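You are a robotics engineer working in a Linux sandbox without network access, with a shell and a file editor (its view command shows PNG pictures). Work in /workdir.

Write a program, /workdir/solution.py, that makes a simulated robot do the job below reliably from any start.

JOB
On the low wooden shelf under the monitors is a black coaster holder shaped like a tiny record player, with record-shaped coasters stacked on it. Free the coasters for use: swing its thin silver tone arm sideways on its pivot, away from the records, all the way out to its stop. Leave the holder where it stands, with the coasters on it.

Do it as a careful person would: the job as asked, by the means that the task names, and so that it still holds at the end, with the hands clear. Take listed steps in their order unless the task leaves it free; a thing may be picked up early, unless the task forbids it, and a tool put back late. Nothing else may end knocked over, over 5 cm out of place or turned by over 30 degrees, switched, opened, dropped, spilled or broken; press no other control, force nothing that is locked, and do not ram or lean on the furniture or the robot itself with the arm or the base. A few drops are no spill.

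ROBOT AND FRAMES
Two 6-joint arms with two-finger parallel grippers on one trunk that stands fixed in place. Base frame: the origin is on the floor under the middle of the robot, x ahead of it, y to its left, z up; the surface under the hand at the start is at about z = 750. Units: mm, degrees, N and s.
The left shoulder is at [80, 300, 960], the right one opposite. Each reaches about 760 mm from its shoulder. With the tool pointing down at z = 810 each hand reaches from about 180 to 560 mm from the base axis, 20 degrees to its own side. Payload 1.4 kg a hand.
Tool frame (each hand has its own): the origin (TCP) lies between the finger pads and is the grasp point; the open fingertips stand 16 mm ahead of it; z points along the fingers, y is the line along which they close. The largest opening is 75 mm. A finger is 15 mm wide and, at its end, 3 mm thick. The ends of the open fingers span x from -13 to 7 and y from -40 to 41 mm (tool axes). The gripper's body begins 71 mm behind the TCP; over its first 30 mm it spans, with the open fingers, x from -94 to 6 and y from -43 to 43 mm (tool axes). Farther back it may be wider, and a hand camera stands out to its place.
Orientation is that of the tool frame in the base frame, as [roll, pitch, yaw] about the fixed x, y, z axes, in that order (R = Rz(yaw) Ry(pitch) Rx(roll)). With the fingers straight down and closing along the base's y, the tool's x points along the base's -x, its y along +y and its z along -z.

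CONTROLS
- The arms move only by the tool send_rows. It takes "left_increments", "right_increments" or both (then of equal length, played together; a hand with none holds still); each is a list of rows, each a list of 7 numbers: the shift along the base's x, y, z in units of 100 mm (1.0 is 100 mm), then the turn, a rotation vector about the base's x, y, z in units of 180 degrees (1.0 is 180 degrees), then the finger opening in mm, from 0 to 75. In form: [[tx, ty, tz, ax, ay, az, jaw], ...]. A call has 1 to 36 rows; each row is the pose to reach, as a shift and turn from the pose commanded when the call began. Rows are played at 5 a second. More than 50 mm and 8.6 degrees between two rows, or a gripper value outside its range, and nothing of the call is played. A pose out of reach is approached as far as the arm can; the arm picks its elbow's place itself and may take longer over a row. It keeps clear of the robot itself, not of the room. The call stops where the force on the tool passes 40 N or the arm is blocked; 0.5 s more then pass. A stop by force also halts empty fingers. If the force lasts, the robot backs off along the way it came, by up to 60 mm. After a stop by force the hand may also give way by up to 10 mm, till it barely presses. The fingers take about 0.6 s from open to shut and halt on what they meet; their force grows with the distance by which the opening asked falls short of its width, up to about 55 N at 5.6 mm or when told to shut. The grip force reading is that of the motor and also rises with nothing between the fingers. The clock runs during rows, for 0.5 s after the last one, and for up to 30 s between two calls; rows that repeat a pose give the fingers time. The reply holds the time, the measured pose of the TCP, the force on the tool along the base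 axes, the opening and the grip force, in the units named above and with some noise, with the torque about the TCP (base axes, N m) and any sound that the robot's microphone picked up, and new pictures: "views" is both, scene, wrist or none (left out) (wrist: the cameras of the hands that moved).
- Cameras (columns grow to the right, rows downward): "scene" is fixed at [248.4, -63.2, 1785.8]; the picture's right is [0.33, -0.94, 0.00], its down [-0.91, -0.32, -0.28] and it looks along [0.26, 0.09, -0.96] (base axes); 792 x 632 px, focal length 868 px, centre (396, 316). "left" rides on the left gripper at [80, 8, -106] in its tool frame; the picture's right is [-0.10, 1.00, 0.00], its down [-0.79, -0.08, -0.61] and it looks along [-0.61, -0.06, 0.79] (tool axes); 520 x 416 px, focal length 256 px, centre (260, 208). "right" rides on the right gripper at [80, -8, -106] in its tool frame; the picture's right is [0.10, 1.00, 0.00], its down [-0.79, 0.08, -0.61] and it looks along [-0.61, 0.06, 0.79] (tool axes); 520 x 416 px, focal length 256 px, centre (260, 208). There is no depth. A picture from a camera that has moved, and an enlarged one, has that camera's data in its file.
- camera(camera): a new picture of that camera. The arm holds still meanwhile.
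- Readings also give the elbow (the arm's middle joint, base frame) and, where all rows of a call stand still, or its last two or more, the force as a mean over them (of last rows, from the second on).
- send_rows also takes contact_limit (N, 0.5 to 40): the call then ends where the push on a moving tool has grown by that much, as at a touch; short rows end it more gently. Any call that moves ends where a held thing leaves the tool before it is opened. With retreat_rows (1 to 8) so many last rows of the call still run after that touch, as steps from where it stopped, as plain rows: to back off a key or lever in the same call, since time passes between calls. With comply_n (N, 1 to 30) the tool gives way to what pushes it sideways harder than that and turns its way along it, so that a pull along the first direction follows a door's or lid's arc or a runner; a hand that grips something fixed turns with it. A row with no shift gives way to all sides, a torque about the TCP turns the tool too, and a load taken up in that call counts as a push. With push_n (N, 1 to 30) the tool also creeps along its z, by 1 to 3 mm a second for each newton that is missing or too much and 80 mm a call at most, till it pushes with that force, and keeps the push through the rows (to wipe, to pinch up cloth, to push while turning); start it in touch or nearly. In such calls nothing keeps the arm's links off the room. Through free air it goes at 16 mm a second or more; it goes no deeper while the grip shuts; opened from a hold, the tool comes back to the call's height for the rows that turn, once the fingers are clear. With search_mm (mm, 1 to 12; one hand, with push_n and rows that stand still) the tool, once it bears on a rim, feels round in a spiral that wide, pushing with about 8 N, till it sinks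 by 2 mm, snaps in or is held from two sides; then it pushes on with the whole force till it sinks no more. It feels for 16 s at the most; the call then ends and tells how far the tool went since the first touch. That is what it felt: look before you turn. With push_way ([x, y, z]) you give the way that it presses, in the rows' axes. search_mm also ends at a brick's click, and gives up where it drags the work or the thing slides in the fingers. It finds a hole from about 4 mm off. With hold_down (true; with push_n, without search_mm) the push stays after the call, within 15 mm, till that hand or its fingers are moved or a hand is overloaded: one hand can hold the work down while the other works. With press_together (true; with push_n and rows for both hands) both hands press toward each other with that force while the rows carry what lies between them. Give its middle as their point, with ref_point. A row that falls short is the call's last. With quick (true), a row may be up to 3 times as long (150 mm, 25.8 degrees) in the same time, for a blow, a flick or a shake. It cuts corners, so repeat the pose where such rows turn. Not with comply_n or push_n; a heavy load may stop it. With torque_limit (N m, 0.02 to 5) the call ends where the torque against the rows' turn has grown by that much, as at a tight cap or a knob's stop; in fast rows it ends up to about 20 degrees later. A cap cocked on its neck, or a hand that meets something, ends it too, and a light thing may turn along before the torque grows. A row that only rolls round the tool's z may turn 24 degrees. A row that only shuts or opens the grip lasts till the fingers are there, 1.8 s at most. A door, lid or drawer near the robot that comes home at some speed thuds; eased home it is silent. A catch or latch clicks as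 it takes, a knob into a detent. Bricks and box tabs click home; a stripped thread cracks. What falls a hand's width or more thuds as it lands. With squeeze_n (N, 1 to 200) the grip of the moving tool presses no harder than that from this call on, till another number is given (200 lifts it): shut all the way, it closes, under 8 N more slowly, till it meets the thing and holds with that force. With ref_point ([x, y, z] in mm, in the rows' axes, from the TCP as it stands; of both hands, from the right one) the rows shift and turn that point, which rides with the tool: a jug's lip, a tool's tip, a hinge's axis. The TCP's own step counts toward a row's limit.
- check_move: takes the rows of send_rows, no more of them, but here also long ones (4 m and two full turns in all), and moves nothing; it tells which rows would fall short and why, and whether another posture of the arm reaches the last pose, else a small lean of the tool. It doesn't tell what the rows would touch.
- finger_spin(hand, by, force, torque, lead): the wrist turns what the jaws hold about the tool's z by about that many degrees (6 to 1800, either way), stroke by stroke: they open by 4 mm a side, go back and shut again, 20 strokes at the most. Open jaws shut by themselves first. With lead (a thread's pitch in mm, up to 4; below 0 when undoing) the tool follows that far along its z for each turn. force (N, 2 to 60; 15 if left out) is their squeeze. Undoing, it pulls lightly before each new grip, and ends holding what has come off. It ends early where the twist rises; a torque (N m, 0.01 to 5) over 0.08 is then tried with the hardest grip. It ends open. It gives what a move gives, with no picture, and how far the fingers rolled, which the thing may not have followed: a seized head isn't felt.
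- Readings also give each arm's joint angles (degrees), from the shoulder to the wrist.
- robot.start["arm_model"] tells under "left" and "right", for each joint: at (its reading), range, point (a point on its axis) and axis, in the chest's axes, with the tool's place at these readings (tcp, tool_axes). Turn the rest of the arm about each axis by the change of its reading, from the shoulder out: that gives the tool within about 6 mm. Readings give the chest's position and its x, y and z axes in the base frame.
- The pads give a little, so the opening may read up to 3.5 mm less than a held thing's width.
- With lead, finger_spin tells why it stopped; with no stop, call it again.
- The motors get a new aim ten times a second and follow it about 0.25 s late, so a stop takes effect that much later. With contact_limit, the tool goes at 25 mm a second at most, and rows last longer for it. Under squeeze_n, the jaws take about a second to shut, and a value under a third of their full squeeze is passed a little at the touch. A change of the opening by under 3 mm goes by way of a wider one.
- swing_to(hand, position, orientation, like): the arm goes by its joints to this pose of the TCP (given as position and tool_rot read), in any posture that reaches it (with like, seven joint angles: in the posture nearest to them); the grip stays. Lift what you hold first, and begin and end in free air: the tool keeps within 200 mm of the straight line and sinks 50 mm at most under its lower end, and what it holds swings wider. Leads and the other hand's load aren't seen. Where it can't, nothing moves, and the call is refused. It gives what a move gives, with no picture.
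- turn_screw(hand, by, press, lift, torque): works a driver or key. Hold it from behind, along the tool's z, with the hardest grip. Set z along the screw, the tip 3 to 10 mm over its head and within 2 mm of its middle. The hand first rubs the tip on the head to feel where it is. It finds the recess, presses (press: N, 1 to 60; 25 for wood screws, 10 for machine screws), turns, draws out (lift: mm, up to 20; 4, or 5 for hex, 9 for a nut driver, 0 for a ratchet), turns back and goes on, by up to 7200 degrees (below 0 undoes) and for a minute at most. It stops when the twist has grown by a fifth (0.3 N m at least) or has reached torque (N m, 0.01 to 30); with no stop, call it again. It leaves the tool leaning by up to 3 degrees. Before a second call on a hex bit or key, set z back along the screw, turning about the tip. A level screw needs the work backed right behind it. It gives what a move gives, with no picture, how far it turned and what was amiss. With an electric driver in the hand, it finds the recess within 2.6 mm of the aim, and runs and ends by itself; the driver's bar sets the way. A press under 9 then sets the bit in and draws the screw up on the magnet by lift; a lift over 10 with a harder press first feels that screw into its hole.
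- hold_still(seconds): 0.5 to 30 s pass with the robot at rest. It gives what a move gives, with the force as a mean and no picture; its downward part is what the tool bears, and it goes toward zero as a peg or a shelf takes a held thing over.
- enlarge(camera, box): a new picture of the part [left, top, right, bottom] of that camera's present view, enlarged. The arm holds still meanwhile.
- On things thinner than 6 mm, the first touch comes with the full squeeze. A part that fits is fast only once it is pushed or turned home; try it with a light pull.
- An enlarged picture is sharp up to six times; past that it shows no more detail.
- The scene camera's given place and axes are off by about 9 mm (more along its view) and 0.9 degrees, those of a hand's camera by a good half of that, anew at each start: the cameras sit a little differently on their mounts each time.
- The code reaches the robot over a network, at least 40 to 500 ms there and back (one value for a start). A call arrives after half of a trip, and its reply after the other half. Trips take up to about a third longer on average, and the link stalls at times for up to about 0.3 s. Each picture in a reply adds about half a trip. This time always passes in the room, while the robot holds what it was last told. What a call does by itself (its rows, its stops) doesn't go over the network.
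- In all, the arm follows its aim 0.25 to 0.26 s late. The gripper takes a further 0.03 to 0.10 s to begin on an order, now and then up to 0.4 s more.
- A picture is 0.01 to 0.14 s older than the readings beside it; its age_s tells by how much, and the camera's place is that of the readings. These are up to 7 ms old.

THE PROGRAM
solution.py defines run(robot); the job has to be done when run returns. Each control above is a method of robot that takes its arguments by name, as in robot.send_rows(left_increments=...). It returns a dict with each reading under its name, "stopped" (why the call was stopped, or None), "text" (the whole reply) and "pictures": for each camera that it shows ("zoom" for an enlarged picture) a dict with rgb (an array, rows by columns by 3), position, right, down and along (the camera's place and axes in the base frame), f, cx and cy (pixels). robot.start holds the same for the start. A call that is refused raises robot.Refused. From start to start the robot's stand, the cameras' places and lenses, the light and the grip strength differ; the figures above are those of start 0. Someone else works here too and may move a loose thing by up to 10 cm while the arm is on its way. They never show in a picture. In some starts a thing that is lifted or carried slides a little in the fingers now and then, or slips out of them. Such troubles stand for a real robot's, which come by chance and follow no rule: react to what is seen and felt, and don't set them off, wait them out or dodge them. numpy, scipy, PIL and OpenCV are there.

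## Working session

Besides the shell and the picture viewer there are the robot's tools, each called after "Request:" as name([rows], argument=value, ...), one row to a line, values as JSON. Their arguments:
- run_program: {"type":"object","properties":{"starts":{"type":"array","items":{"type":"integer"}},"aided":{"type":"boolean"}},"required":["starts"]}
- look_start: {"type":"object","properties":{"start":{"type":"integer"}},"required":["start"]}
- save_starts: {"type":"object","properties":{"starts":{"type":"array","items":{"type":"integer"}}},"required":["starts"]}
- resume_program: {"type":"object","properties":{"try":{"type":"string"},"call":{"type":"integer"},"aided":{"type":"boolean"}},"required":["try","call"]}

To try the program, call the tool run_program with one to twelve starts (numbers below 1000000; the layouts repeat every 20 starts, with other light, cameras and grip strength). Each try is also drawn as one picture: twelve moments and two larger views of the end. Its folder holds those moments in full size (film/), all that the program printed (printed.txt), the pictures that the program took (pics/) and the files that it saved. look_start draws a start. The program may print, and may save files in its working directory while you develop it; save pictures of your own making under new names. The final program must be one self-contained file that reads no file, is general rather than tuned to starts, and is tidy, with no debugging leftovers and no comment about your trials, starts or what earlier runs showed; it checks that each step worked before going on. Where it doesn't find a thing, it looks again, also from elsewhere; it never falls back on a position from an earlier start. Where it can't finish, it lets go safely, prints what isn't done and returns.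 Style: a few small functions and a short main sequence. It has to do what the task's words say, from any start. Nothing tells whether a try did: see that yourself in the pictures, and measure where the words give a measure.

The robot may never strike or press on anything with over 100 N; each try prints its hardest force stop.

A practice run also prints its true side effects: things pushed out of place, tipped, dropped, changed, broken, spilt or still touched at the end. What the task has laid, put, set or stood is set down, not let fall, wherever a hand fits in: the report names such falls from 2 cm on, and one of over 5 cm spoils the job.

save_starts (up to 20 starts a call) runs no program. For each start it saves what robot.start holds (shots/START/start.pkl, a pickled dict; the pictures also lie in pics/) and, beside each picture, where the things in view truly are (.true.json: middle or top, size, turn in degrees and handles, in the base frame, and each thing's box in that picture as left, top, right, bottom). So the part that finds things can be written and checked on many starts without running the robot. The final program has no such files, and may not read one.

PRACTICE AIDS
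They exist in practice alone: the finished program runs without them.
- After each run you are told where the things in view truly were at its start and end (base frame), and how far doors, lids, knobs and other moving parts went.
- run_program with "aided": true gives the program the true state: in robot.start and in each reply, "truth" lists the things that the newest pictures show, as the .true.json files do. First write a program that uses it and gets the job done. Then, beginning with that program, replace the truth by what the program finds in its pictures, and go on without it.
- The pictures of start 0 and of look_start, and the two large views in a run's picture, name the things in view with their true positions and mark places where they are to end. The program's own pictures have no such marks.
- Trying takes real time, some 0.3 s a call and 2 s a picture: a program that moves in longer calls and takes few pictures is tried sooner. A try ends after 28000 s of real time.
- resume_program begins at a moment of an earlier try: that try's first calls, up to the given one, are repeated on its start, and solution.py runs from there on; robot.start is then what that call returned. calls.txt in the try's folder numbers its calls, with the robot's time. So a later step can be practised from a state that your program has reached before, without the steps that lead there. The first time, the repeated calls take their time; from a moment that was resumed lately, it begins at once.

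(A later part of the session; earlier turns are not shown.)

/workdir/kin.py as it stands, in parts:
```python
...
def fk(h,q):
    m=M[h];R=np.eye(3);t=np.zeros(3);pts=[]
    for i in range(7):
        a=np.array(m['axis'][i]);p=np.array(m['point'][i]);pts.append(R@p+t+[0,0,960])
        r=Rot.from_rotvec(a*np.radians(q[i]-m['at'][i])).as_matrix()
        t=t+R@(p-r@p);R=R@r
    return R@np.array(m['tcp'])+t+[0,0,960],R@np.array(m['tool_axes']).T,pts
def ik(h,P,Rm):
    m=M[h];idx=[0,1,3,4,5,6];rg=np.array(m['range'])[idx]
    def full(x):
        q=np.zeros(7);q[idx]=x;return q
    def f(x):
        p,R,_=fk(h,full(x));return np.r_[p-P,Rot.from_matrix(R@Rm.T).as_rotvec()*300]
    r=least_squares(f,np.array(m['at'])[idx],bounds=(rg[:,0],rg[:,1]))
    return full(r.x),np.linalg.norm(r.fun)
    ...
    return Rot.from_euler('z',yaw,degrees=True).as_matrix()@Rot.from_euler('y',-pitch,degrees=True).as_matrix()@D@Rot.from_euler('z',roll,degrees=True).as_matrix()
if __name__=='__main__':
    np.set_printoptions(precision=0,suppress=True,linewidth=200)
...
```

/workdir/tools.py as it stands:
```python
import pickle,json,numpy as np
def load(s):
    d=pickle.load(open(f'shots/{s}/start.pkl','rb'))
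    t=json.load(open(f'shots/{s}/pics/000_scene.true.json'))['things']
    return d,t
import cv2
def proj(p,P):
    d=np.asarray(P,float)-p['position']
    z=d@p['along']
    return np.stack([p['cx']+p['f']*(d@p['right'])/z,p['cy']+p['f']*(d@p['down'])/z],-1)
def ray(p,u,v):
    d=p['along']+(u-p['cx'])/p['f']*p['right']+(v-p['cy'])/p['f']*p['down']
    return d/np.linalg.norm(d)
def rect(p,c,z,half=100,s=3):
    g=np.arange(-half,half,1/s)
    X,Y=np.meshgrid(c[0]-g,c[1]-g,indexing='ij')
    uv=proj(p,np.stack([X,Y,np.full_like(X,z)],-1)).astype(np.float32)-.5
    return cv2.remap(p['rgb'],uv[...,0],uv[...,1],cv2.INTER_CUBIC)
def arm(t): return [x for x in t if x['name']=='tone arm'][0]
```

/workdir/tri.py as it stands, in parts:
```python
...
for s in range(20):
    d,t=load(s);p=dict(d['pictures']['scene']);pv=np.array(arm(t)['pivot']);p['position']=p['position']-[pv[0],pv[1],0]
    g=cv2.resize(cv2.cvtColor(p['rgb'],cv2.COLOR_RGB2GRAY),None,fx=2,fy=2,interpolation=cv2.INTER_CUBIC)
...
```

View /workdir/m.png

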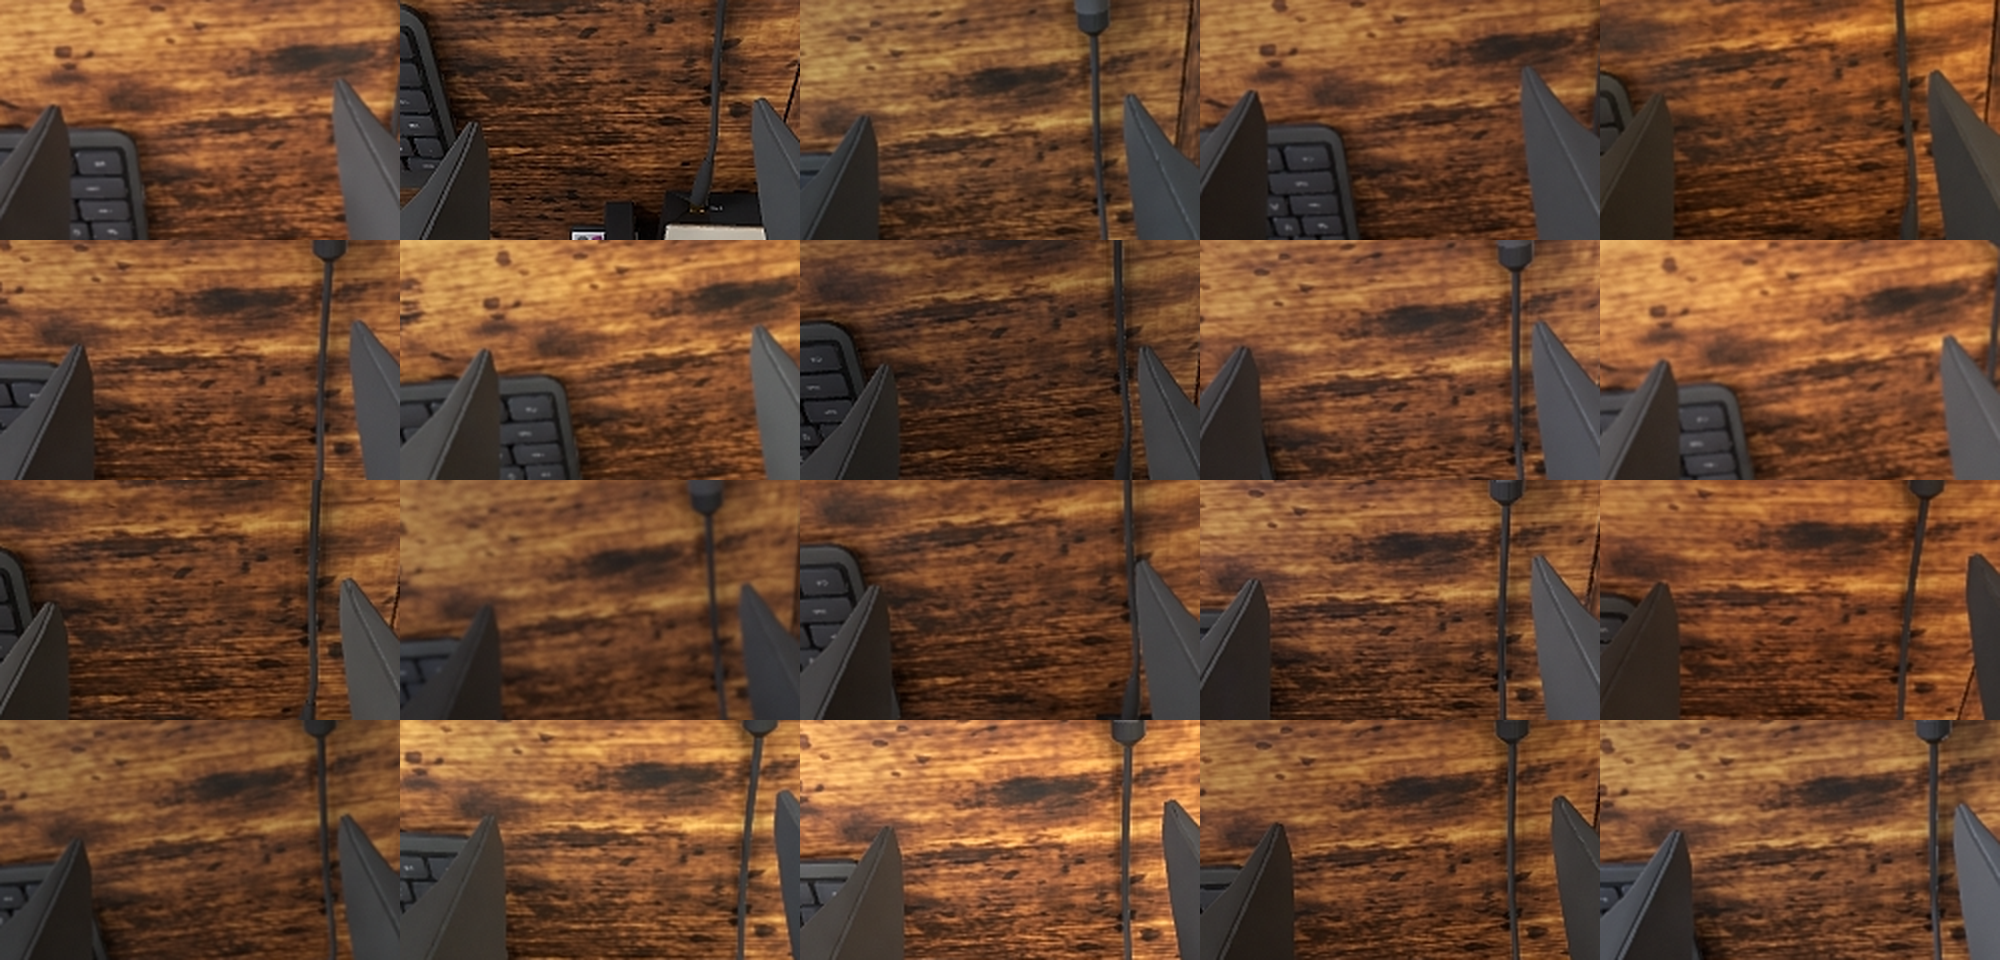

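Request:
run_program(starts=[6,8], aided=true)

```text
start 6: the program ran to its end; ended at 83 s after 63 calls; force stops 0; side effects: tone arm was not taken as far as it goes; picture: runs/004_start6/film.png
truly, at the start (base frame, mm): tone arm middle [710.0, 47.0, 902.0], turned to 0.0 degrees (shut 0.0, open 75.0); cord sleeve middle [416.0, 399.0, 758.0], turned -87.0 degrees; keyboard control key middle [500.0, 234.0, 759.0], slid to -0.0 (shut 0.0, open 2.0); keyboard function key middle [498.0, 208.0, 759.0], slid to -0.0 (shut 0.0, open 2.0); keyboard shift key middle [518.0, 226.0, 759.0], slid to -0.0 (shut 0.0, open 2.0); upright mouse middle [548.0, -345.0, 792.0], turned -102.0 degrees; headphone lead middle [503.0, 403.0, 758.0]; keyboard alt key middle [497.0, 185.0, 759.0], slid to -0.0 (shut 0.0, open 2.0); upper mouse button middle [574.0, -358.0, 813.0], slid to -0.0 (shut 0.0, open 1.0); mouse mat middle [546.0, -313.0, 751.0], turned -94.0 degrees; keyboard caps lock key middle [537.0, 229.0, 759.0], slid to -0.0 (shut 0.0, open 2.0); keyboard z key middle [516.0, 196.0, 759.0], slid to -0.0 (shut 0.0, open 2.0); keyboard a key middle [535.0, 204.0, 759.0], slid to -0.0 (shut 0.0, open 2.0); keyboard keypad enter key middle [487.0, -159.0, 759.0], slid to -0.0 (shut 0.0, open 2.0); keyboard x key middle [515.0, 177.0, 759.0], slid to -0.0 (shut 0.0, open 2.0); keyboard tab key middle [555.0, 231.0, 759.0], slid to -0.0 (shut 0.0, open 2.0)
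truly, at the end (base frame, mm): tone arm middle [710.0, 47.0, 902.0], turned to 0.0 degrees (shut 0.0, open 75.0); record coaster middle [697.0, 94.0, 890.0], turned -80.0 degrees; record coaster middle [697.0, 94.0, 888.0], turned -120.0 degrees; record coaster middle [697.0, 94.0, 885.0], turned -160.0 degrees; coaster holder middle [695.0, 90.0, 886.0], turned -90.0 degrees; keyboard f six key middle [583.0, 101.0, 759.0], slid to -0.0 (shut 0.0, open 2.0); keyboard f five key middle [584.0, 121.0, 759.0], slid to -0.0 (shut 0.0, open 2.0); keyboard seven key middle [567.0, 105.0, 759.0], slid to -0.0 (shut 0.0, open 2.0); keyboard six key middle [568.0, 123.0, 759.0], slid to -0.0 (shut 0.0, open 2.0); keyboard f seven key middle [582.0, 80.0, 759.0], slid to -0.0 (shut 0.0, open 2.0); keyboard eight key middle [566.0, 86.0, 759.0], slid to -0.0 (shut 0.0, open 2.0); keyboard f four key middle [585.0, 142.0, 759.0], slid to -0.0 (shut 0.0, open 2.0); keyboard five key middle [569.0, 142.0, 759.0], slid to -0.0 (shut 0.0, open 2.0); keyboard y key middle [549.0, 115.0, 759.0], slid to -0.0 (shut 0.0, open 2.0); keyboard u key middle [548.0, 97.0, 759.0], slid to -0.0 (shut 0.0, open 2.0); keyboard t key middle [550.0, 134.0, 759.0], slid to -0.0 (shut 0.0, open 2.0)
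truly, parts that move: tone arm turns from 0 (shut) to 75 (open) degrees: 0 at the start, 0 to 0 on the way, 0 at the end; keyboard control key slides from 0 (shut) to 2 (open) mm: -0 at the start, -0 to -0 on the way, -0 at the end; keyboard function key slides from 0 (shut) to 2 (open) mm: -0 at the start, -0 to -0 on the way, -0 at the end; keyboard shift key slides from 0 (shut) to 2 (open) mm: -0 at the start, -0 to -0 on the way, -0 at the end; keyboard alt key slides from 0 (shut) to 2 (open) mm: -0 at the start, -0 to -0 on the way, -0 at the end; upper mouse button slides from 0 (shut) to 1 (open) mm: -0 at the start, -0 to -0 on the way, -0 at the end; keyboard caps lock key slides from 0 (shut) to 2 (open) mm: -0 at the start, -0 to -0 on the way, -0 at the end; keyboard z key slides from 0 (shut) to 2 (open) mm: -0 at the start, -0 to -0 on the way, -0 at the end
left [508. 167. 967.] [508.5, 166.8, 973.3] [124.4, -0.2, 55.2] [-0.8, -0.7, 1.7] [16.4, 3.9, 0.0, 126.3, -4.4, 75.0, -100.8] None
left [588. 107. 957.] [586.1, 106.2, 955.3] [124.8, -0.1, 54.7] [-3.5, 1.8, 0.3] [21.2, 24.3, 0.0, 104.6, -3.3, 78.5, -98.2] None

start 8: the program ran to its end; ended at 97 s after 63 calls; force stops 0; side effects: tone arm was not taken as far as it goes; picture: runs/004_start8/film.png
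truly, at the start (base frame, mm): tone arm middle [710.0, -3.0, 902.0], turned to 0.0 degrees (shut 0.0, open 75.0); cord sleeve middle [416.0, 349.0, 758.0], turned -87.0 degrees; headphone lead middle [503.0, 353.0, 758.0]; keyboard keypad dot key middle [479.0, -190.0, 759.0], slid to -0.0 (shut 0.0, open 2.0); keyboard control key middle [500.0, 184.0, 759.0], slid to -0.0 (shut 0.0, open 2.0); keyboard keypad plus key middle [524.0, -211.0, 759.0], slid to -0.0 (shut 0.0, open 2.0); keyboard keypad zero key middle [480.0, -163.0, 759.0], slid to -0.0 (shut 0.0, open 2.0); upright mouse middle [548.0, -395.0, 792.0], turned -102.0 degrees; mouse mat middle [546.0, -363.0, 751.0], turned -94.0 degrees; keyboard shift key middle [518.0, 176.0, 759.0], slid to -0.0 (shut 0.0, open 2.0); keyboard function key middle [498.0, 158.0, 759.0], slid to -0.0 (shut 0.0, open 2.0); upper mouse button middle [574.0, -408.0, 813.0], slid to -0.0 (shut 0.0, open 1.0); keyboard keypad minus key middle [552.0, -213.0, 759.0], slid to -0.0 (shut 0.0, open 2.0); keyboard keypad one key middle [499.0, -154.0, 759.0], slid to -0.0 (shut 0.0, open 2.0); keyboard caps lock key middle [537.0, 179.0, 759.0], slid to -0.0 (shut 0.0, open 2.0); keyboard alt key middle [497.0, 135.0, 759.0], slid to -0.0 (shut 0.0, open 2.0)
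truly, at the end (base frame, mm): tone arm middle [710.0, -3.0, 902.0], turned to 0.0 degrees (shut 0.0, open 75.0); record coaster middle [697.0, 44.0, 890.0], turned -80.0 degrees; record coaster middle [697.0, 44.0, 888.0], turned -120.0 degrees; record coaster middle [697.0, 44.0, 885.0], turned -160.0 degrees; coaster holder middle [695.0, 40.0, 886.0], turned -90.0 degrees; keyboard f five key middle [584.0, 71.0, 759.0], slid to -0.0 (shut 0.0, open 2.0); keyboard f six key middle [583.0, 51.0, 759.0], slid to -0.0 (shut 0.0, open 2.0); keyboard f four key middle [585.0, 92.0, 759.0], slid to -0.0 (shut 0.0, open 2.0); keyboard six key middle [568.0, 73.0, 759.0], slid to -0.0 (shut 0.0, open 2.0); keyboard seven key middle [567.0, 55.0, 759.0], slid to -0.0 (shut 0.0, open 2.0); keyboard five key middle [569.0, 92.0, 759.0], slid to -0.0 (shut 0.0, open 2.0); keyboard f seven key middle [582.0, 30.0, 759.0], slid to -0.0 (shut 0.0, open 2.0); keyboard eight key middle [566.0, 36.0, 759.0], slid to -0.0 (shut 0.0, open 2.0); keyboard f three key middle [586.0, 113.0, 759.0], slid to -0.0 (shut 0.0, open 2.0); keyboard y key middle [549.0, 65.0, 759.0], slid to -0.0 (shut 0.0, open 2.0); keyboard t key middle [550.0, 84.0, 759.0], slid to -0.0 (shut 0.0, open 2.0)
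truly, parts that move: tone arm turns from 0 (shut) to 75 (open) degrees: 0 at the start, 0 to 0 on the way, 0 at the end; keyboard keypad dot key slides from 0 (shut) to 2 (open) mm: -0 at the start, -0 to -0 on the way, -0 at the end; keyboard control key slides from 0 (shut) to 2 (open) mm: -0 at the start, -0 to -0 on the way, -0 at the end; keyboard keypad plus key slides from 0 (shut) to 2 (open) mm: -0 at the start, -0 to -0 on the way, -0 at the end; keyboard keypad zero key slides from 0 (shut) to 2 (open) mm: -0 at the start, -0 to -0 on the way, -0 at the end; keyboard shift key slides from 0 (shut) to 2 (open) mm: -0 at the start, -0 to -0 on the way, -0 at the end; keyboard function key slides from 0 (shut) to 2 (open) mm: -0 at the start, -0 to -0 on the way, -0 at the end; upper mouse button slides from 0 (shut) to 1 (open) mm: -0 at the start, -0 to -0 on the way, -0 at the end
left [508. 117. 967.] [507.5, 115.1, 972.5] [124.5, 0.0, 55.1] [-1.4, -0.3, 1.6] [24.7, 7.5, 0.0, 122.8, -5.4, 81.6, -95.9] None
left [588.  57. 957.] [587.0, 59.5, 954.7] [124.7, -0.1, 54.7] [-4.3, 3.4, -0.8] [26.9, 28.3, 0.0, 99.0, -2.3, 83.2, -94.9] None
```

```bash
cd /workdir; python3 - <<'E'
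import pickle,numpy as np
from kin import *
np.set_printoptions(precision=1,suppress=True,linewidth=200,floatmode='fixed')
for s in (6,8):
    L=pickle.load(open(f'runs/004_start{s}/log.pkl','rb'))
    p0=np.array(L[0][1]['left_position']);q0=np.array(L[0][1]['left_joint angles']);c=np.zeros(3)
    R0=fk('left',q0)[1];P0=fk('left',q0)[0]
    for d,st in L:
        c=c+d
        qc=ik('left',P0+c,R0)[0]
        print(c,np.array(st['left_position'])-p0,'q',(np.array(st['left_joint angles'])-q0)[[0,1,3,4,5,6]],'lag',(np.array(st['left_joint angles'])-qc)[[0,1,3,4,5,6]],np.array(st['left_contact_force']))
E
```

```text
[0.0 0.0 0.0] [0.0 0.0 0.0] q [0.0 0.0 0.0 0.0 0.0 0.0] lag [ 0.0 -0.0  0.0  0.0  0.0 -0.0] [-3.5  1.8  0.3]
[ 0.0  0.0 -3.0] [ 0.4  0.3 -5.3] q [-0.1  0.6 -0.1  0.0  0.0 -0.1] lag [-0.1  0.3 -0.4  0.6  0.0 -0.1] [-3.3  1.2  0.9]
[ 0.0  0.0 -6.0] [ 0.5  0.5 -6.8] q [-0.1  0.9  0.0 -0.2 -0.1 -0.1] lag [-0.1  0.3 -0.7  1.0 -0.1 -0.1] [-0.6  1.1  0.2]
[ 0.0  0.0 -9.0] [ 2.4  0.5 -6.7] q [-0.2  1.1  0.0 -1.0 -0.1 -0.1] lag [-0.2  0.2 -1.0  0.9 -0.1 -0.1] [-0.1  0.4  1.3]
[  0.0   0.0 -12.0] [ 1.6  1.1 -8.4] q [-0.2  1.1  0.5 -1.5 -0.1 -0.1] lag [-0.2 -0.1 -0.8  1.0 -0.1 -0.1] [0.0 0.1 1.4]
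[  0.0   0.0 -15.0] [  2.2   0.1 -12.4] q [-0.1  1.7  0.5 -2.0  0.0 -0.1] lag [-0.1  0.2 -1.1  1.1  0.0 -0.1] [-0.1  1.0  0.8]
[  0.0   0.0 -12.0] [  2.2   0.1 -12.3] q [-0.1  1.6  0.5 -1.9 -0.1 -0.1] lag [-0.1  0.4 -0.8  0.6 -0.1 -0.1] [-1.7  0.8  0.0]
[ 0.0  0.0 -9.0] [  1.6   1.0 -13.3] q [-0.2  1.6  0.5 -1.6 -0.1 -0.1] lag [-0.2  0.7 -0.5  0.3 -0.1 -0.1] [-2.7  1.2 -1.1]
[ 0.0  0.0 -6.0] [  1.0   1.3 -13.5] q [-0.2  1.6  0.2 -0.8 -0.1 -0.1] lag [-0.2  1.0 -0.5  0.4 -0.1 -0.1] [-3.1  1.3 -2.9]
[ 0.0  0.0 -3.0] [  1.2   1.7 -13.1] q [-0.2  1.6 -0.2 -0.1 -0.1 -0.1] lag [-0.2  1.3 -0.5  0.5 -0.1 -0.1] [-1.2 -0.1 -2.5]
[0.0 0.0 0.0] [  1.2   1.7 -12.6] q [-0.3  1.6 -0.5  0.5 -0.1 -0.1] lag [-0.3  1.6 -0.5  0.5 -0.1 -0.1] [ 0.5 -0.4 -1.7]
[0.0 0.0 3.0] [  1.0   1.5 -11.8] q [-0.2  1.5 -0.7  0.9 -0.1 -0.1] lag [-0.2  1.8 -0.4  0.3 -0.1 -0.1] [ 0.3  0.8 -2.2]
[0.0 0.0 6.0] [-0.1  1.4 -9.0] q [-0.2  1.1 -0.8  1.5 -0.1 -0.1] lag [-0.2  1.6 -0.1  0.3 -0.1 -0.1] [-0.3  0.3 -2.3]
[0.0 0.0 9.0] [ 0.8  1.3 -6.4] q [-0.2  1.0 -1.5  2.4 -0.1 -0.1] lag [-0.2  1.8 -0.4  0.5 -0.1 -0.1] [-1.7 -0.3 -2.1]
[ 0.0  0.0 12.0] [ 0.7  0.7 -2.1] q [-0.1  0.6 -1.9  2.9 -0.1 -0.1] lag [-0.1  1.7 -0.5  0.4 -0.1 -0.1] [-4.9  1.8 -2.3]
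[ 0.0  0.0 15.0] [ 0.5  1.2 -0.6] q [-0.2  0.4 -2.0  3.3 -0.1 -0.1] lag [-0.2  1.7 -0.2  0.2 -0.1 -0.1] [ 0.2 -0.6 -3.4]
[ 0.0  0.0 12.0] [ 0.5  1.0 -0.7] q [-0.1  0.5 -2.0  3.3 -0.1 -0.1] lag [-0.1  1.6 -0.6  0.8 -0.1 -0.1] [ 0.9 -0.5 -0.4]
[0.0 0.0 9.0] [ 0.9  1.1 -0.4] q [-0.2  0.5 -2.0  3.1 -0.1 -0.1] lag [-0.2  1.3 -0.9  1.2 -0.1 -0.1] [ 1.7 -0.8 -0.6]
[0.0 0.0 6.0] [2.1 1.4 1.0] q [-0.3  0.5 -2.0  2.7 -0.1 -0.1] lag [-0.3  1.0 -1.3  1.5 -0.1 -0.1] [ 1.3 -0.8  0.5]
[0.0 0.0 3.0] [ 1.7  1.6 -0.3] q [-0.3  0.5 -1.5  2.0 -0.1 -0.1] lag [-0.3  0.8 -1.2  1.4 -0.1 -0.1] [ 1.8 -0.9  1.0]
[0.0 0.0 0.0] [2.3 1.0 0.3] q [-0.2  0.5 -1.2  1.2 -0.1 -0.1] lag [-0.2  0.5 -1.2  1.2 -0.1 -0.1] [0.7 0.9 2.0]
[ 0.0 -3.0  0.0] [ 1.9 -0.5 -0.4] q [ 0.0  0.6 -1.2  1.2  0.0  0.0] lag [-0.4  0.4 -0.9  1.2 -0.3 -0.2] [-2.0  0.7  1.6]
[ 0.0 -6.0  0.0] [ 1.3 -2.8 -2.7] q [ 0.3  0.8 -1.2  1.2  0.1  0.1] lag [-0.5  0.4 -0.6  1.1 -0.5 -0.4] [-2.1  1.6  0.4]
[ 0.0 -9.0  0.0] [ 0.2 -5.1 -2.5] q [ 0.6  0.8 -1.2  1.2  0.4  0.2] lag [-0.5  0.2 -0.3  1.1 -0.5 -0.5] [-2.5  1.8  0.0]
[  0.0 -12.0   0.0] [-0.5 -7.7 -3.4] q [ 0.9  1.0 -1.3  1.2  0.6  0.4] lag [-0.6  0.1 -0.0  1.0 -0.6 -0.5] [-4.2  3.2  0.7]
[  0.0 -15.0   0.0] [  0.4 -11.0  -2.4] q [ 1.3  1.3 -1.8  1.2  1.0  0.6] lag [-0.6  0.2 -0.2  0.9 -0.5 -0.5] [-3.4  2.7 -0.6]
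[  0.0 -12.0   0.0] [  0.6 -10.8  -3.0] q [ 1.3  1.3 -1.8  1.2  1.0  0.6] lag [-0.2  0.4 -0.5  1.0 -0.2 -0.3] [-3.2  1.4  0.2]
[ 0.0 -9.0  0.0] [ 1.5 -8.7 -2.9] q [ 1.1  1.3 -1.8  1.1  0.9  0.6] lag [-0.0  0.7 -0.9  1.0 -0.0 -0.1] [0.2 0.5 0.8]
[ 0.0 -6.0  0.0] [ 2.2 -6.7 -3.0] q [ 0.8  1.3 -1.8  1.1  0.8  0.6] lag [ 0.0  0.9 -1.2  1.0  0.2  0.1] [ 1.3 -0.3  1.0]
[ 0.0 -3.0  0.0] [ 2.6 -2.4 -4.9] q [ 0.3  1.3 -1.5  1.1  0.5  0.4] lag [-0.1  1.1 -1.2  1.1  0.2  0.2] [ 2.3 -2.5  0.7]
[0.0 0.0 0.0] [ 1.6 -0.4 -7.9] q [ 0.1  1.3 -1.1  1.1  0.3  0.3] lag [ 0.1  1.3 -1.1  1.1  0.3  0.3] [ 3.6 -1.4  0.1]
[0.0 3.0 0.0] [ 1.3  2.9 -9.8] q [-0.3  1.3 -0.8  1.1  0.0  0.1] lag [ 0.1  1.5 -1.1  1.1  0.3  0.3] [ 3.0 -2.4 -0.7]
[0.0 6.0 0.0] [  1.1   6.0 -11.5] q [-0.7  1.2 -0.4  1.0 -0.3 -0.1] lag [ 0.1  1.6 -1.0  1.1  0.3  0.4] [ 4.1 -2.3 -1.0]
[0.0 9.0 0.0] [  1.2   8.6 -11.9] q [-1.1  1.1 -0.2  0.9 -0.6 -0.4] lag [ 0.1  1.7 -1.1  1.0  0.3  0.3] [ 3.9 -2.2  0.0]
[ 0.0 12.0  0.0] [  2.0  11.1 -11.6] q [-1.4  1.0 -0.1  0.9 -0.8 -0.6] lag [ 0.2  1.8 -1.2  1.0  0.5  0.3] [ 3.9 -2.8 -0.5]
[ 0.0 15.0  0.0] [  2.8  15.8 -10.2] q [-2.0  0.7  0.1  0.9 -1.3 -1.0] lag [-0.1  1.7 -1.3  1.1  0.3  0.2] [ 4.0 -1.1 -0.6]
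[ 0.0 12.0  0.0] [  2.4  14.4 -10.2] q [-1.9  0.7  0.1  0.9 -1.3 -1.0] lag [-0.3  1.5 -1.0  1.0 -0.0 -0.1] [ 2.9 -0.2 -0.5]
[0.0 9.0 0.0] [  1.7  12.7 -10.2] q [-1.7  0.7  0.1  0.9 -1.2 -0.9] lag [-0.5  1.3 -0.8  1.0 -0.3 -0.2] [ 2.8 -0.3 -0.4]
[0.0 6.0 0.0] [  0.6   9.3 -10.3] q [-1.3  0.7  0.1  0.9 -1.1 -0.9] lag [-0.5  1.1 -0.5  1.0 -0.5 -0.4] [ 0.7  1.0 -1.3]
[0.0 3.0 0.0] [ 0.2  7.5 -9.8] q [-1.0  0.7  0.1  0.8 -0.9 -0.8] lag [-0.6  0.9 -0.2  0.8 -0.6 -0.6] [ 1.6  0.3 -0.2]
[0.0 0.0 0.0] [-0.7  4.0 -9.3] q [-0.5  0.8 -0.1  0.8 -0.5 -0.5] lag [-0.5  0.8 -0.1  0.8 -0.5 -0.5] [-3.2  1.9 -1.0]
[-3.0  0.0  0.0] [-1.5  2.1 -9.1] q [-0.3  0.7  0.0  0.8 -0.3 -0.3] lag [-0.5  1.2 -0.8  1.1 -0.4 -0.4] [ 2.6  0.1 -0.1]
[-6.0  0.0  0.0] [ -3.1   0.5 -10.1] q [ 0.0  0.7  0.2  0.6 -0.1 -0.1] lag [-0.3  1.8 -1.4  1.2 -0.3 -0.3] [ 4.7 -1.0 -0.8]
[-9.0  0.0  0.0] [ -6.2   1.3 -11.4] q [ 0.1  0.2  1.2  0.4  0.0 -0.1] lag [-0.4  1.8 -1.2  1.2 -0.4 -0.4] [ 2.7 -0.3 -0.1]
[-12.0   0.0   0.0] [ -9.3   2.0 -11.5] q [ 0.2 -0.4  2.1  0.0  0.0  0.0] lag [-0.4  1.8 -1.1  1.1 -0.5 -0.4] [ 3.6  0.2 -0.4]
[-15.0   0.0   0.0] [-11.7   2.1 -11.6] q [ 0.3 -0.9  2.7 -0.2  0.1  0.1] lag [-0.5  1.8 -1.3  1.1 -0.5 -0.4] [ 4.2 -1.1 -0.8]
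[-12.0   0.0   0.0] [-11.6   2.2 -11.7] q [ 0.3 -0.8  2.7 -0.2  0.1  0.0] lag [-0.3  1.4 -0.5  0.9 -0.4 -0.4] [ 0.9  0.9 -0.2]
[-9.0  0.0  0.0] [-9.3  2.1 -8.5] q [ 0.2 -0.8  2.2 -0.2  0.1  0.0] lag [-0.3  0.8 -0.2  0.6 -0.3 -0.3] [-2.7  0.9 -1.0]
[-6.0  0.0  0.0] [-5.0  0.5 -2.3] q [ 0.2 -0.6  1.1 -0.1  0.1  0.0] lag [-0.1  0.5 -0.5  0.5 -0.1 -0.2] [-3.8  2.0  0.9]
[-3.0  0.0  0.0] [-3.1  1.2 -2.6] q [ 0.0 -0.3  0.7  0.1  0.1  0.0] lag [-0.2  0.2 -0.1  0.4 -0.0 -0.1] [-3.8  1.4 -0.8]
[0.0 0.0 0.0] [-0.1  0.5 -1.3] q [ 0.0  0.2 -0.1  0.3  0.0  0.0] lag [ 0.0  0.2 -0.1  0.3  0.0 -0.0] [-4.4  1.5  0.6]
[3.0 0.0 0.0] [ 2.9 -0.6 -1.4] q [-0.1  0.8 -1.1  0.6  0.0  0.0] lag [ 0.0  0.2 -0.3  0.3  0.1  0.1] [-4.8  2.0  0.1]
[6.0 0.0 0.0] [ 6.1 -0.2 -1.3] q [-0.2  1.4 -2.0  0.9  0.0  0.0] lag [ 0.1  0.3 -0.4  0.3  0.2  0.2] [-4.7  0.8 -0.8]
[9.0 0.0 0.0] [ 9.4  0.9 -0.8] q [-0.5  1.8 -2.8  1.3 -0.1  0.0] lag [-0.1  0.1 -0.3  0.4  0.3  0.3] [-4.5  1.8  0.0]
[12.0  0.0  0.0] [11.5  0.6 -0.2] q [-0.6  2.2 -3.5  1.6 -0.2 -0.1] lag [-0.0 -0.0 -0.2  0.4  0.3  0.2] [-5.4  0.9 -0.5]
[15.0  0.0  0.0] [14.6  0.2 -1.1] q [-0.6  2.9 -4.3  1.8 -0.3 -0.1] lag [ 0.1  0.1 -0.1  0.3  0.3  0.3] [-5.0  1.2 -1.1]
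[12.0  0.0  0.0] [14.4  0.0 -0.9] q [-0.6  2.8 -4.3  1.8 -0.3 -0.1] lag [-0.0  0.6 -1.0  0.6  0.2  0.2] [-0.6 -0.4  0.1]
[9.0 0.0 0.0] [12.7  0.4 -3.7] q [-0.6  2.8 -3.9  1.8 -0.2 -0.1] lag [-0.2  1.1 -1.4  0.9  0.2  0.2] [ 1.9 -1.1  0.1]
[6.0 0.0 0.0] [  6.9   1.1 -11.2] q [-0.4  2.6 -2.5  1.7 -0.2 -0.1] lag [-0.1  1.5 -0.9  1.1  0.0  0.1] [ 2.1 -0.6 -0.3]
[3.0 0.0 0.0] [  4.8   1.6 -10.9] q [-0.4  2.1 -1.9  1.6 -0.2 -0.1] lag [-0.3  1.5 -1.1  1.3 -0.1 -0.0] [ 5.0 -1.0  0.0]
[0.0 0.0 0.0] [  2.6   2.0 -10.2] q [-0.4  1.7 -1.4  1.4 -0.2 -0.1] lag [-0.4  1.7 -1.4  1.4 -0.2 -0.1] [ 3.3 -1.7  0.1]
[0.0 0.0 0.0] [  2.4   1.9 -10.2] q [-0.3  1.7 -1.3  1.4 -0.2 -0.1] lag [-0.3  1.7 -1.3  1.4 -0.2 -0.1] [ 4.8 -0.8  0.1]
[0.0 0.0 0.0] [0.0 0.0 0.0] q [0.0 0.0 0.0 0.0 0.0 0.0] lag [ 0.0 -0.0  0.0  0.0  0.0  0.0] [-4.3  3.4 -0.8]
[ 0.0  0.0 -3.0] [ 0.2  0.2 -2.4] q [0.0 0.3 0.0 0.0 0.0 0.0] lag [ 0.0  0.0 -0.3  0.6  0.0  0.0] [-3.1  2.8 -0.4]
[ 0.0  0.0 -6.0] [ 0.0  0.2 -5.0] q [ 0.0  0.6  0.0 -0.1  0.0  0.0] lag [ 0.0  0.1 -0.7  1.1  0.0  0.0] [-2.6  0.8  0.6]
[ 0.0  0.0 -9.0] [ 1.2 -0.1 -4.9] q [ 0.0  0.7  0.0 -0.6  0.0  0.0] lag [ 0.0 -0.1 -1.0  1.2  0.0  0.0] [-0.3 -0.2  2.3]
[  0.0   0.0 -12.0] [ 1.4 -0.2 -8.9] q [ 0.0  1.1  0.2 -1.0  0.0  0.0] lag [ 0.0  0.0 -1.1  1.4  0.0  0.0] [ 0.7 -0.1  1.5]
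[  0.0   0.0 -15.0] [  1.7  -0.6 -11.6] q [ 0.0  1.4  0.5 -1.8  0.0  0.0] lag [ 0.0  0.0 -1.1  1.2  0.0  0.0] [-1.0  0.2  2.2]
[  0.0   0.0 -12.0] [  1.7  -0.5 -11.4] q [ 0.0  1.4  0.5 -1.8  0.0  0.0] lag [ 0.0  0.3 -0.8  0.6  0.0  0.0] [0.3 0.0 1.5]
[ 0.0  0.0 -9.0] [  1.3  -0.6 -11.9] q [ 0.0  1.4  0.5 -1.5  0.1  0.0] lag [ 0.0  0.6 -0.5  0.3  0.1  0.0] [-1.7  1.2  0.7]
[ 0.0  0.0 -6.0] [ -0.1   0.4 -13.7] q [ 0.0  1.4  0.4 -0.8  0.0  0.0] lag [ 0.0  0.9 -0.3  0.4  0.0  0.0] [-1.5  0.7 -1.1]
[ 0.0  0.0 -3.0] [  0.5  -0.1 -11.9] q [ 0.0  1.3  0.0 -0.4  0.1  0.0] lag [ 0.0  1.0 -0.3  0.2  0.1  0.0] [-1.5  0.7 -2.6]
[0.0 0.0 0.0] [  0.8  -0.3 -10.0] q [ 0.0  1.3 -0.5  0.4  0.0  0.0] lag [ 0.0  1.3 -0.5  0.4  0.0  0.0] [-1.2 -0.5 -2.2]
[0.0 0.0 3.0] [  0.7   0.5 -10.0] q [-0.1  1.3 -0.8  1.1  0.0  0.0] lag [-0.1  1.6 -0.5  0.5  0.0  0.0] [-1.1  0.3 -2.0]
[0.0 0.0 6.0] [ 0.2  0.4 -9.4] q [-0.1  1.2 -0.9  1.4  0.0  0.0] lag [-0.1  1.7 -0.2  0.2  0.0  0.0] [-0.4 -0.5 -1.5]
[0.0 0.0 9.0] [ 0.5  0.7 -4.6] q [-0.1  0.8 -1.5  2.3  0.0  0.0] lag [-0.1  1.6 -0.4  0.5  0.0  0.0] [-0.5  0.5 -2.7]
[ 0.0  0.0 12.0] [ 0.2  0.6 -3.7] q [-0.1  0.6 -1.6  2.7  0.0  0.0] lag [-0.1  1.6 -0.2  0.3  0.0  0.0] [ 0.8  0.5 -2.5]
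[ 0.0  0.0 15.0] [ 0.4 -0.2 -0.1] q [ 0.0  0.5 -2.2  3.4  0.0  0.0] lag [ 0.0  1.7 -0.4  0.4 -0.0  0.0] [-0.8  0.3 -1.8]
[ 0.0  0.0 12.0] [ 0.5 -0.2 -0.2] q [ 0.0  0.5 -2.2  3.4  0.0  0.0] lag [ 0.0  1.5 -0.8  1.0  0.0  0.0] [ 0.5 -0.3 -0.9]
[0.0 0.0 9.0] [ 0.7 -0.4 -0.1] q [ 0.0  0.5 -2.2  3.2  0.1  0.0] lag [ 0.0  1.3 -1.1  1.4  0.1  0.0] [0.6 0.9 0.0]
[0.0 0.0 6.0] [ 2.2 -0.6  1.2] q [ 0.0  0.5 -2.0  2.4  0.0  0.0] lag [ 0.0  1.0 -1.3  1.2  0.0  0.0] [ 2.8 -1.4  0.8]
[0.0 0.0 3.0] [ 1.8 -0.8 -0.1] q [ 0.0  0.6 -1.7  2.1  0.1  0.0] lag [ 0.0  0.9 -1.4  1.5  0.1  0.0] [ 1.7 -0.5  1.0]
[0.0 0.0 0.0] [ 1.4 -0.8 -1.3] q [ 0.0  0.6 -1.2  1.3  0.1  0.1] lag [ 0.0  0.6 -1.2  1.3  0.1  0.1] [ 2.4 -1.3  0.7]
[ 0.0 -3.0  0.0] [ 0.9 -1.8 -1.5] q [ 0.2  0.6 -1.2  1.3  0.2  0.2] lag [-0.1  0.3 -0.8  1.2 -0.1 -0.0] [-0.4  1.6 -0.1]
[ 0.0 -6.0  0.0] [-0.2 -3.7 -1.4] q [ 0.4  0.6 -1.2  1.3  0.4  0.3] lag [-0.3  0.1 -0.4  1.1 -0.2 -0.1] [-2.5  1.4  0.5]
[ 0.0 -9.0  0.0] [-0.1 -7.9 -1.4] q [ 0.9  0.9 -1.6  1.3  0.8  0.6] lag [-0.1  0.1 -0.3  0.9 -0.1 -0.0] [-3.5  3.1  0.0]
[  0.0 -12.0   0.0] [  1.0 -11.7   1.3] q [ 1.3  1.2 -2.4  1.3  1.0  0.7] lag [-0.1  0.1 -0.7  0.8 -0.1 -0.1] [-2.2  1.6  1.6]
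[  0.0 -15.0   0.0] [  0.9 -13.1   1.0] q [ 1.4  1.4 -2.6  1.3  1.2  0.8] lag [-0.3  0.0 -0.5  0.7 -0.2 -0.2] [-4.0  2.3 -0.5]
[  0.0 -12.0   0.0] [  1.8 -12.0   0.9] q [ 1.3  1.4 -2.6  1.3  1.1  0.8] lag [-0.1  0.3 -0.9  0.8 -0.0  0.0] [-1.3  0.9  1.0]
[ 0.0 -9.0  0.0] [  1.9 -10.5   0.1] q [ 1.1  1.4 -2.5  1.3  1.1  0.8] lag [ 0.1  0.6 -1.2  0.9  0.2  0.2] [-1.9  0.7  0.3]
[ 0.0 -6.0  0.0] [ 0.2 -8.9 -3.6] q [ 1.1  1.4 -1.9  1.3  1.0  0.8] lag [ 0.4  0.9 -1.1  1.1  0.4  0.4] [ 1.7 -1.4  0.3]
[ 0.0 -3.0  0.0] [ 0.7 -5.1 -5.8] q [ 0.7  1.3 -1.6  1.2  0.9  0.7] lag [ 0.4  1.0 -1.2  1.1  0.6  0.5] [ 2.9 -1.1  0.2]
[0.0 0.0 0.0] [ 0.4 -2.2 -8.6] q [ 0.4  1.3 -1.2  1.2  0.7  0.6] lag [ 0.4  1.3 -1.2  1.2  0.7  0.6] [ 3.7 -3.4  0.0]
[0.0 3.0 0.0] [  0.6   1.5 -10.4] q [-0.1  1.2 -0.8  1.1  0.4  0.4] lag [ 0.3  1.5 -1.2  1.2  0.7  0.6] [ 3.6 -2.6 -0.1]
[0.0 6.0 0.0] [  1.1   4.3 -10.0] q [-0.4  1.1 -0.6  1.1  0.1  0.2] lag [ 0.3  1.6 -1.4  1.3  0.7  0.6] [ 4.3 -3.0 -0.8]
[0.0 9.0 0.0] [  1.6   8.0 -10.8] q [-0.9  0.9 -0.2  1.1 -0.3 -0.1] lag [ 0.2  1.7 -1.4  1.4  0.6  0.5] [ 4.0 -4.0 -1.1]
[ 0.0 12.0  0.0] [  0.9  11.5 -10.3] q [-1.2  0.4  0.3  1.0 -0.6 -0.3] lag [ 0.2  1.4 -1.3  1.4  0.6  0.5] [ 3.7 -2.1 -1.1]
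[ 0.0 15.0  0.0] [  1.9  13.5 -10.5] q [-1.5  0.4  0.4  0.9 -0.8 -0.5] lag [ 0.3  1.7 -1.6  1.4  0.7  0.5] [ 2.9 -1.7 -0.3]
[ 0.0 12.0  0.0] [  1.3  12.1 -10.4] q [-1.4  0.4  0.4  0.9 -0.8 -0.5] lag [ 0.0  1.4 -1.2  1.3  0.4  0.3] [ 1.6 -0.9  0.0]
[0.0 9.0 0.0] [  0.6  10.8 -10.8] q [-1.2  0.5  0.4  0.9 -0.7 -0.4] lag [-0.1  1.3 -0.8  1.2  0.2  0.2] [ 0.5 -0.4 -0.4]
[0.0 6.0 0.0] [ -0.4   8.6 -10.4] q [-0.9  0.5  0.4  0.9 -0.7 -0.4] lag [-0.2  1.0 -0.4  1.1 -0.1  0.0] [-1.2  1.5 -1.3]
[0.0 3.0 0.0] [-0.5  5.6 -8.7] q [-0.6  0.5  0.1  0.9 -0.5 -0.3] lag [-0.2  0.8 -0.3  1.0 -0.2 -0.1] [-2.5  1.7 -1.4]
[0.0 0.0 0.0] [ 0.1  0.7 -4.1] q [-0.1  0.5 -0.5  0.9  0.0  0.0] lag [-0.1  0.5 -0.5  0.9  0.0  0.0] [-3.1  1.8 -1.8]
[-3.0  0.0  0.0] [-0.4 -0.4 -3.8] q [ 0.1  0.5 -0.5  0.9  0.1  0.1] lag [-0.1  1.0 -1.3  1.2 -0.0 -0.0] [ 2.8 -1.1  0.5]
[-6.0  0.0  0.0] [-3.4  0.3 -8.9] q [0.2 0.4 0.3 0.8 0.2 0.1] lag [-0.2  1.5 -1.3  1.4 -0.1 -0.1] [ 4.3 -1.2  0.3]
[-9.0  0.0  0.0] [ -5.7   0.3 -10.1] q [0.3 0.2 0.9 0.6 0.3 0.2] lag [-0.2  1.8 -1.5  1.5 -0.1 -0.1] [ 4.5 -2.2 -1.2]
[-12.0   0.0   0.0] [-8.4  0.4 -9.6] q [ 0.5 -0.3  1.6  0.3  0.4  0.3] lag [-0.2  1.8 -1.6  1.5 -0.2 -0.1] [ 4.9 -1.6 -0.3]
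[-15.0   0.0   0.0] [-12.1   0.3  -9.8] q [ 0.7 -1.0  2.5  0.1  0.6  0.4] lag [-0.2  1.6 -1.5  1.6 -0.2 -0.1] [ 4.9 -1.4 -1.1]
[-12.0   0.0   0.0] [-12.0   0.5 -10.0] q [ 0.7 -1.0  2.5  0.1  0.6  0.4] lag [-0.0  1.1 -0.7  1.3  0.0 -0.0] [ 0.6  0.4 -1.3]
[-9.0  0.0  0.0] [-9.7  0.4 -6.7] q [ 0.6 -0.9  2.1  0.0  0.6  0.4] lag [ 0.1  0.7 -0.3  0.9  0.2  0.1] [-2.5  1.7 -0.3]
[-6.0  0.0  0.0] [-6.7  0.0 -1.4] q [ 0.4 -0.9  1.3  0.0  0.5  0.4] lag [ 0.0  0.2 -0.3  0.6  0.2  0.2] [-3.4  1.4 -0.4]
[-3.0  0.0  0.0] [-3.0 -0.5  1.4] q [ 0.3 -0.6  0.4  0.2  0.5  0.4] lag [ 0.1 -0.1 -0.4  0.5  0.4  0.3] [-4.4  1.7 -0.7]
[0.0 0.0 0.0] [-1.1 -0.7 -0.7] q [0.2 0.0 0.0 0.2 0.5 0.4] lag [ 0.2 -0.0  0.0  0.2  0.5  0.4] [-4.7  1.2 -0.4]
[3.0 0.0 0.0] [ 2.6 -1.9  1.1] q [ 0.2  0.6 -1.3  0.8  0.4  0.3] lag [ 0.4  0.1 -0.5  0.5  0.5  0.4] [-4.0  0.8  0.2]
[6.0 0.0 0.0] [ 5.8 -1.1  0.6] q [-0.1  1.2 -2.1  1.0  0.3  0.3] lag [ 0.3  0.1 -0.4  0.4  0.6  0.5] [-4.4  1.4 -0.1]
[9.0 0.0 0.0] [ 8.6 -1.4  1.5] q [-0.2  1.6 -3.0  1.5  0.3  0.3] lag [ 0.3 -0.0 -0.5  0.6  0.7  0.6] [-4.1  1.8 -0.7]
[12.0  0.0  0.0] [11.9 -1.9  0.8] q [-0.3  2.3 -3.9  1.6  0.2  0.3] lag [ 0.4  0.1 -0.5  0.3  0.8  0.7] [-4.3  1.7  0.6]
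[15.0  0.0  0.0] [14.3 -1.1  0.9] q [-0.6  2.6 -4.5  1.9  0.0  0.1] lag [ 0.3 -0.1 -0.3  0.3  0.7  0.6] [-4.1  1.8  0.7]
[12.0  0.0  0.0] [14.0 -1.8  1.3] q [-0.4  2.6 -4.5  1.9  0.0  0.1] lag [ 0.3  0.4 -1.1  0.6  0.6  0.5] [-0.6 -0.3 -0.3]
[9.0 0.0 0.0] [10.9 -1.9 -3.0] q [-0.3  2.6 -3.9  2.0  0.0  0.1] lag [ 0.2  1.0 -1.4  1.1  0.4  0.4] [ 5.6 -2.5  0.2]
[6.0 0.0 0.0] [ 8.2 -0.3 -9.0] q [-0.3  2.6 -3.1  2.0  0.0  0.1] lag [ 0.1  1.5 -1.4  1.4  0.3  0.3] [ 4.0 -2.3 -0.3]
[3.0 0.0 0.0] [  5.9  -0.2 -11.2] q [-0.2  2.4 -2.5  1.8  0.1  0.2] lag [-0.0  1.9 -1.7  1.5  0.2  0.3] [ 4.4 -2.9 -0.7]
[0.0 0.0 0.0] [  2.4   0.9 -11.1] q [-0.2  1.7 -1.4  1.3  0.1  0.2] lag [-0.2  1.7 -1.4  1.3  0.1  0.2] [ 5.8 -2.8 -0.4]
[0.0 0.0 0.0] [  2.2   0.8 -11.1] q [-0.2  1.7 -1.3  1.3  0.1  0.2] lag [-0.2  1.7 -1.3  1.3  0.1  0.2] [ 3.9 -0.5 -0.8]
```

```bash
cd /workdir; cat > geo.py <<'E'
import pickle,numpy as np,cv2
from tools import *
from scipy.optimize import least_squares
from scipy.ndimage import map_coordinates,gaussian_filter1d
from scipy.spatial.transform import Rotation as Rot
def zs(run): return [l['pictures']['zoom'] for l in pickle.load(open(f'runs/{run}/log.pkl','rb')) if 'zoom' in l['pictures']]
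def samp(im,uv): return map_coordinates(im,[uv[...,1]-.5,uv[...,0]-.5],order=1,cval=np.nan)
def rays(p,uv): return p['along']+(uv[...,:1]-p['cx'])/p['f']*p['right']+(uv[...,1:]-p['cy'])/p['f']*p['down']
def W(x,P): return Rot.from_rotvec(x[3:6]).apply(np.reshape(P,(-1,3))).reshape(np.shape(P))+x[:3]
def back(p,x,uv,z=0):
    R=Rot.from_rotvec(x[3:6]).as_matrix();c=(p['position']-x[:3])@R;d=rays(p,uv)@R
    return c+d*((z-c[2])/d[...,2:])
RW=[(1,0,-1),(0,1,0),(0,-1,0)]
def edges(p,x,RR,span):
    a=np.linspace(0,2*np.pi,120,endpoint=False);e=np.stack([np.cos(a),np.sin(a),0*a],-1);out=[]
    for r,w in zip(RR,RW):
        rr=r+np.linspace(-span,span,81);uv=proj(p,W(x,e[:,None]*rr[None,:,None]))
        g=gaussian_filter1d(samp(p['rgb']@np.array(w,float),uv),2,order=1,axis=1);g=np.nan_to_num(g);k=g.argmax(1);m=g.max(1)
        ok=(m>.3*np.percentile(m,75))&(k>0)&(k<80)
        out.append(uv[np.arange(120),k][ok])
    return out
def fit(p,RR,x=None):
    if x is None:
        hsv=cv2.cvtColor(p['rgb'],cv2.COLOR_RGB2HSV);m=((hsv[...,0]>130)&(hsv[...,0]<165)&(hsv[...,1]>110)&(hsv[...,2]>60)).astype(np.uint8)
        n,lab,stt,c=cv2.connectedComponentsWithStats(m);k=1+stt[1:,4].argmax();pts=np.argwhere(lab==k)[:,::-1]
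        r=2*np.sqrt(np.linalg.eigvalsh(np.cov(pts.T))[1]);x=np.r_[p['position']+rays(p,c[k]+.5)*p['f']*RR[0]/r,0,0,0]
    for span in (5,4,2,2):
        E=edges(p,x,RR,span)
        f=lambda y:np.concatenate([np.linalg.norm(back(p,np.r_[y,x[5]],e)[:,:2],axis=1)-r for e,r in zip(E,RR)]+[y[3:5]*2])
        x=np.r_[least_squares(f,x[:5],loss='cauchy',f_scale=.3,x_scale=[1,1,1,.01,.01]).x,x[5]]
    return x,[np.median(np.linalg.norm(back(p,x,e)[:,:2],axis=1)) for e in E],np.median(abs(f(x[:5])))
def rect2(p,x,z,half=90,s=5):
    g=np.arange(-half,half,1/s);X,Y=np.meshgrid(-g,-g-15,indexing='ij')
    uv=proj(p,W(x,np.stack([X,Y,X*0+z],-1))).astype(np.float32)-.5
    im=cv2.remap(p['rgb'],uv[...,0],uv[...,1],cv2.INTER_CUBIC)
    return im
if __name__=='__main__':
    np.set_printoptions(precision=2,suppress=True)
    RR=(12.2,18,24.5)
    for run in('002_start0','003_start6','003_start8'):
        for i,p in enumerate(zs(run)):
            try: x,r,e=fit(p,RR)
            except Exception as ex: print(run,i,'fail');continue
            a=np.linspace(0,2*np.pi,120);e_=np.stack([np.cos(a),np.sin(a),0*a],-1);rr=np.linspace(46,54,81)
            g=np.nan_to_num(abs(gaussian_filter1d(samp(p['rgb']@np.ones(3),proj(p,W(x,e_[:,None]*rr[None,:,None]))),2,order=1,axis=1)))
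            print(run,i,x[:3],np.degrees(x[3:]),np.array(r),round(e,3),'rim',rr[np.median(g,0).argmax()],rr[g.mean(0).argmax()])
    p=zs('003_start6')[0];x=fit(p,RR)[0];q=zs('003_start8')[0];y=fit(q,RR)[0]
    ims=[rect2(p,x,10),rect2(q,y,10)]
    for im in ims:
        for k in range(0,900,50):
            cv2.line(im,(k+25,0),(k+25,900),(0,120,0),1);cv2.line(im,(0,k),(900,k),(0,120,0),1)
            cv2.putText(im,str(70-k//5),(k+25,12),0,.4,(0,255,0));cv2.putText(im,str(90-k//5),(0,k),0,.4,(0,255,0))
    cv2.imwrite('m.png',np.hstack(ims)[...,::-1])
E
python3 geo.py
```

```text
002_start0 0 [699.54  96.41 893.  ] [ 0.8  -0.63  0.  ] [12.05 17.99 24.6 ] 0.097 rim 49.7 49.9
003_start6 0 [688.55  93.63 898.8 ] [-0.71 -0.13  0.  ] [12.05 18.05 24.54] 0.071 rim 49.9 49.9
003_start6 1 [ 412.67  246.47 1088.95] [30.63 46.63  0.  ] [12.91 17.63 24.39] 0.693 rim 51.5 47.1
003_start6 2 [699.21  88.23 892.5 ] [-1.67  0.75  0.  ] [12.05 17.99 24.6 ] 0.101 rim 49.8 49.8
003_start6 3 [698.72  88.45 892.48] [-1.75  0.75  0.  ] [12.05 17.99 24.58] 0.086 rim 49.7 49.8
003_start6 4 [700.19  89.18 892.16] [-2.1   0.68  0.  ] [12.06 18.02 24.57] 0.16 rim 49.6 49.9
003_start6 5 [700.55  91.19 892.3 ] [-1.86  0.28  0.  ] [12.06 17.97 24.58] 0.097 rim 49.8 49.8
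003_start6 6 fail
003_start8 0 [683.08  48.4  882.74] [0.26 0.38 0.  ] [12.06 18.01 24.58] 0.092 rim 49.8 49.8
003_start8 1 fail
003_start8 2 [689.67  44.93 918.24] [-1.86 -4.17  0.  ] [12.04 18.   24.56] 0.088 rim 49.8 49.9
003_start8 3 [687.37  42.12 914.64] [-2.09 -4.01  0.  ] [12.05 18.02 24.55] 0.072 rim 49.9 49.8
003_start8 4 [678.19  39.11 911.24] [-2.39 -3.58  0.  ] [12.05 18.05 24.55] 0.102 rim 49.7 49.9
003_start8 5 [681.73  36.36 913.68] [-2.76 -3.17  0.  ] [12.06 18.   24.55] 0.085 rim 49.9 49.9
003_start8 6 fail
```

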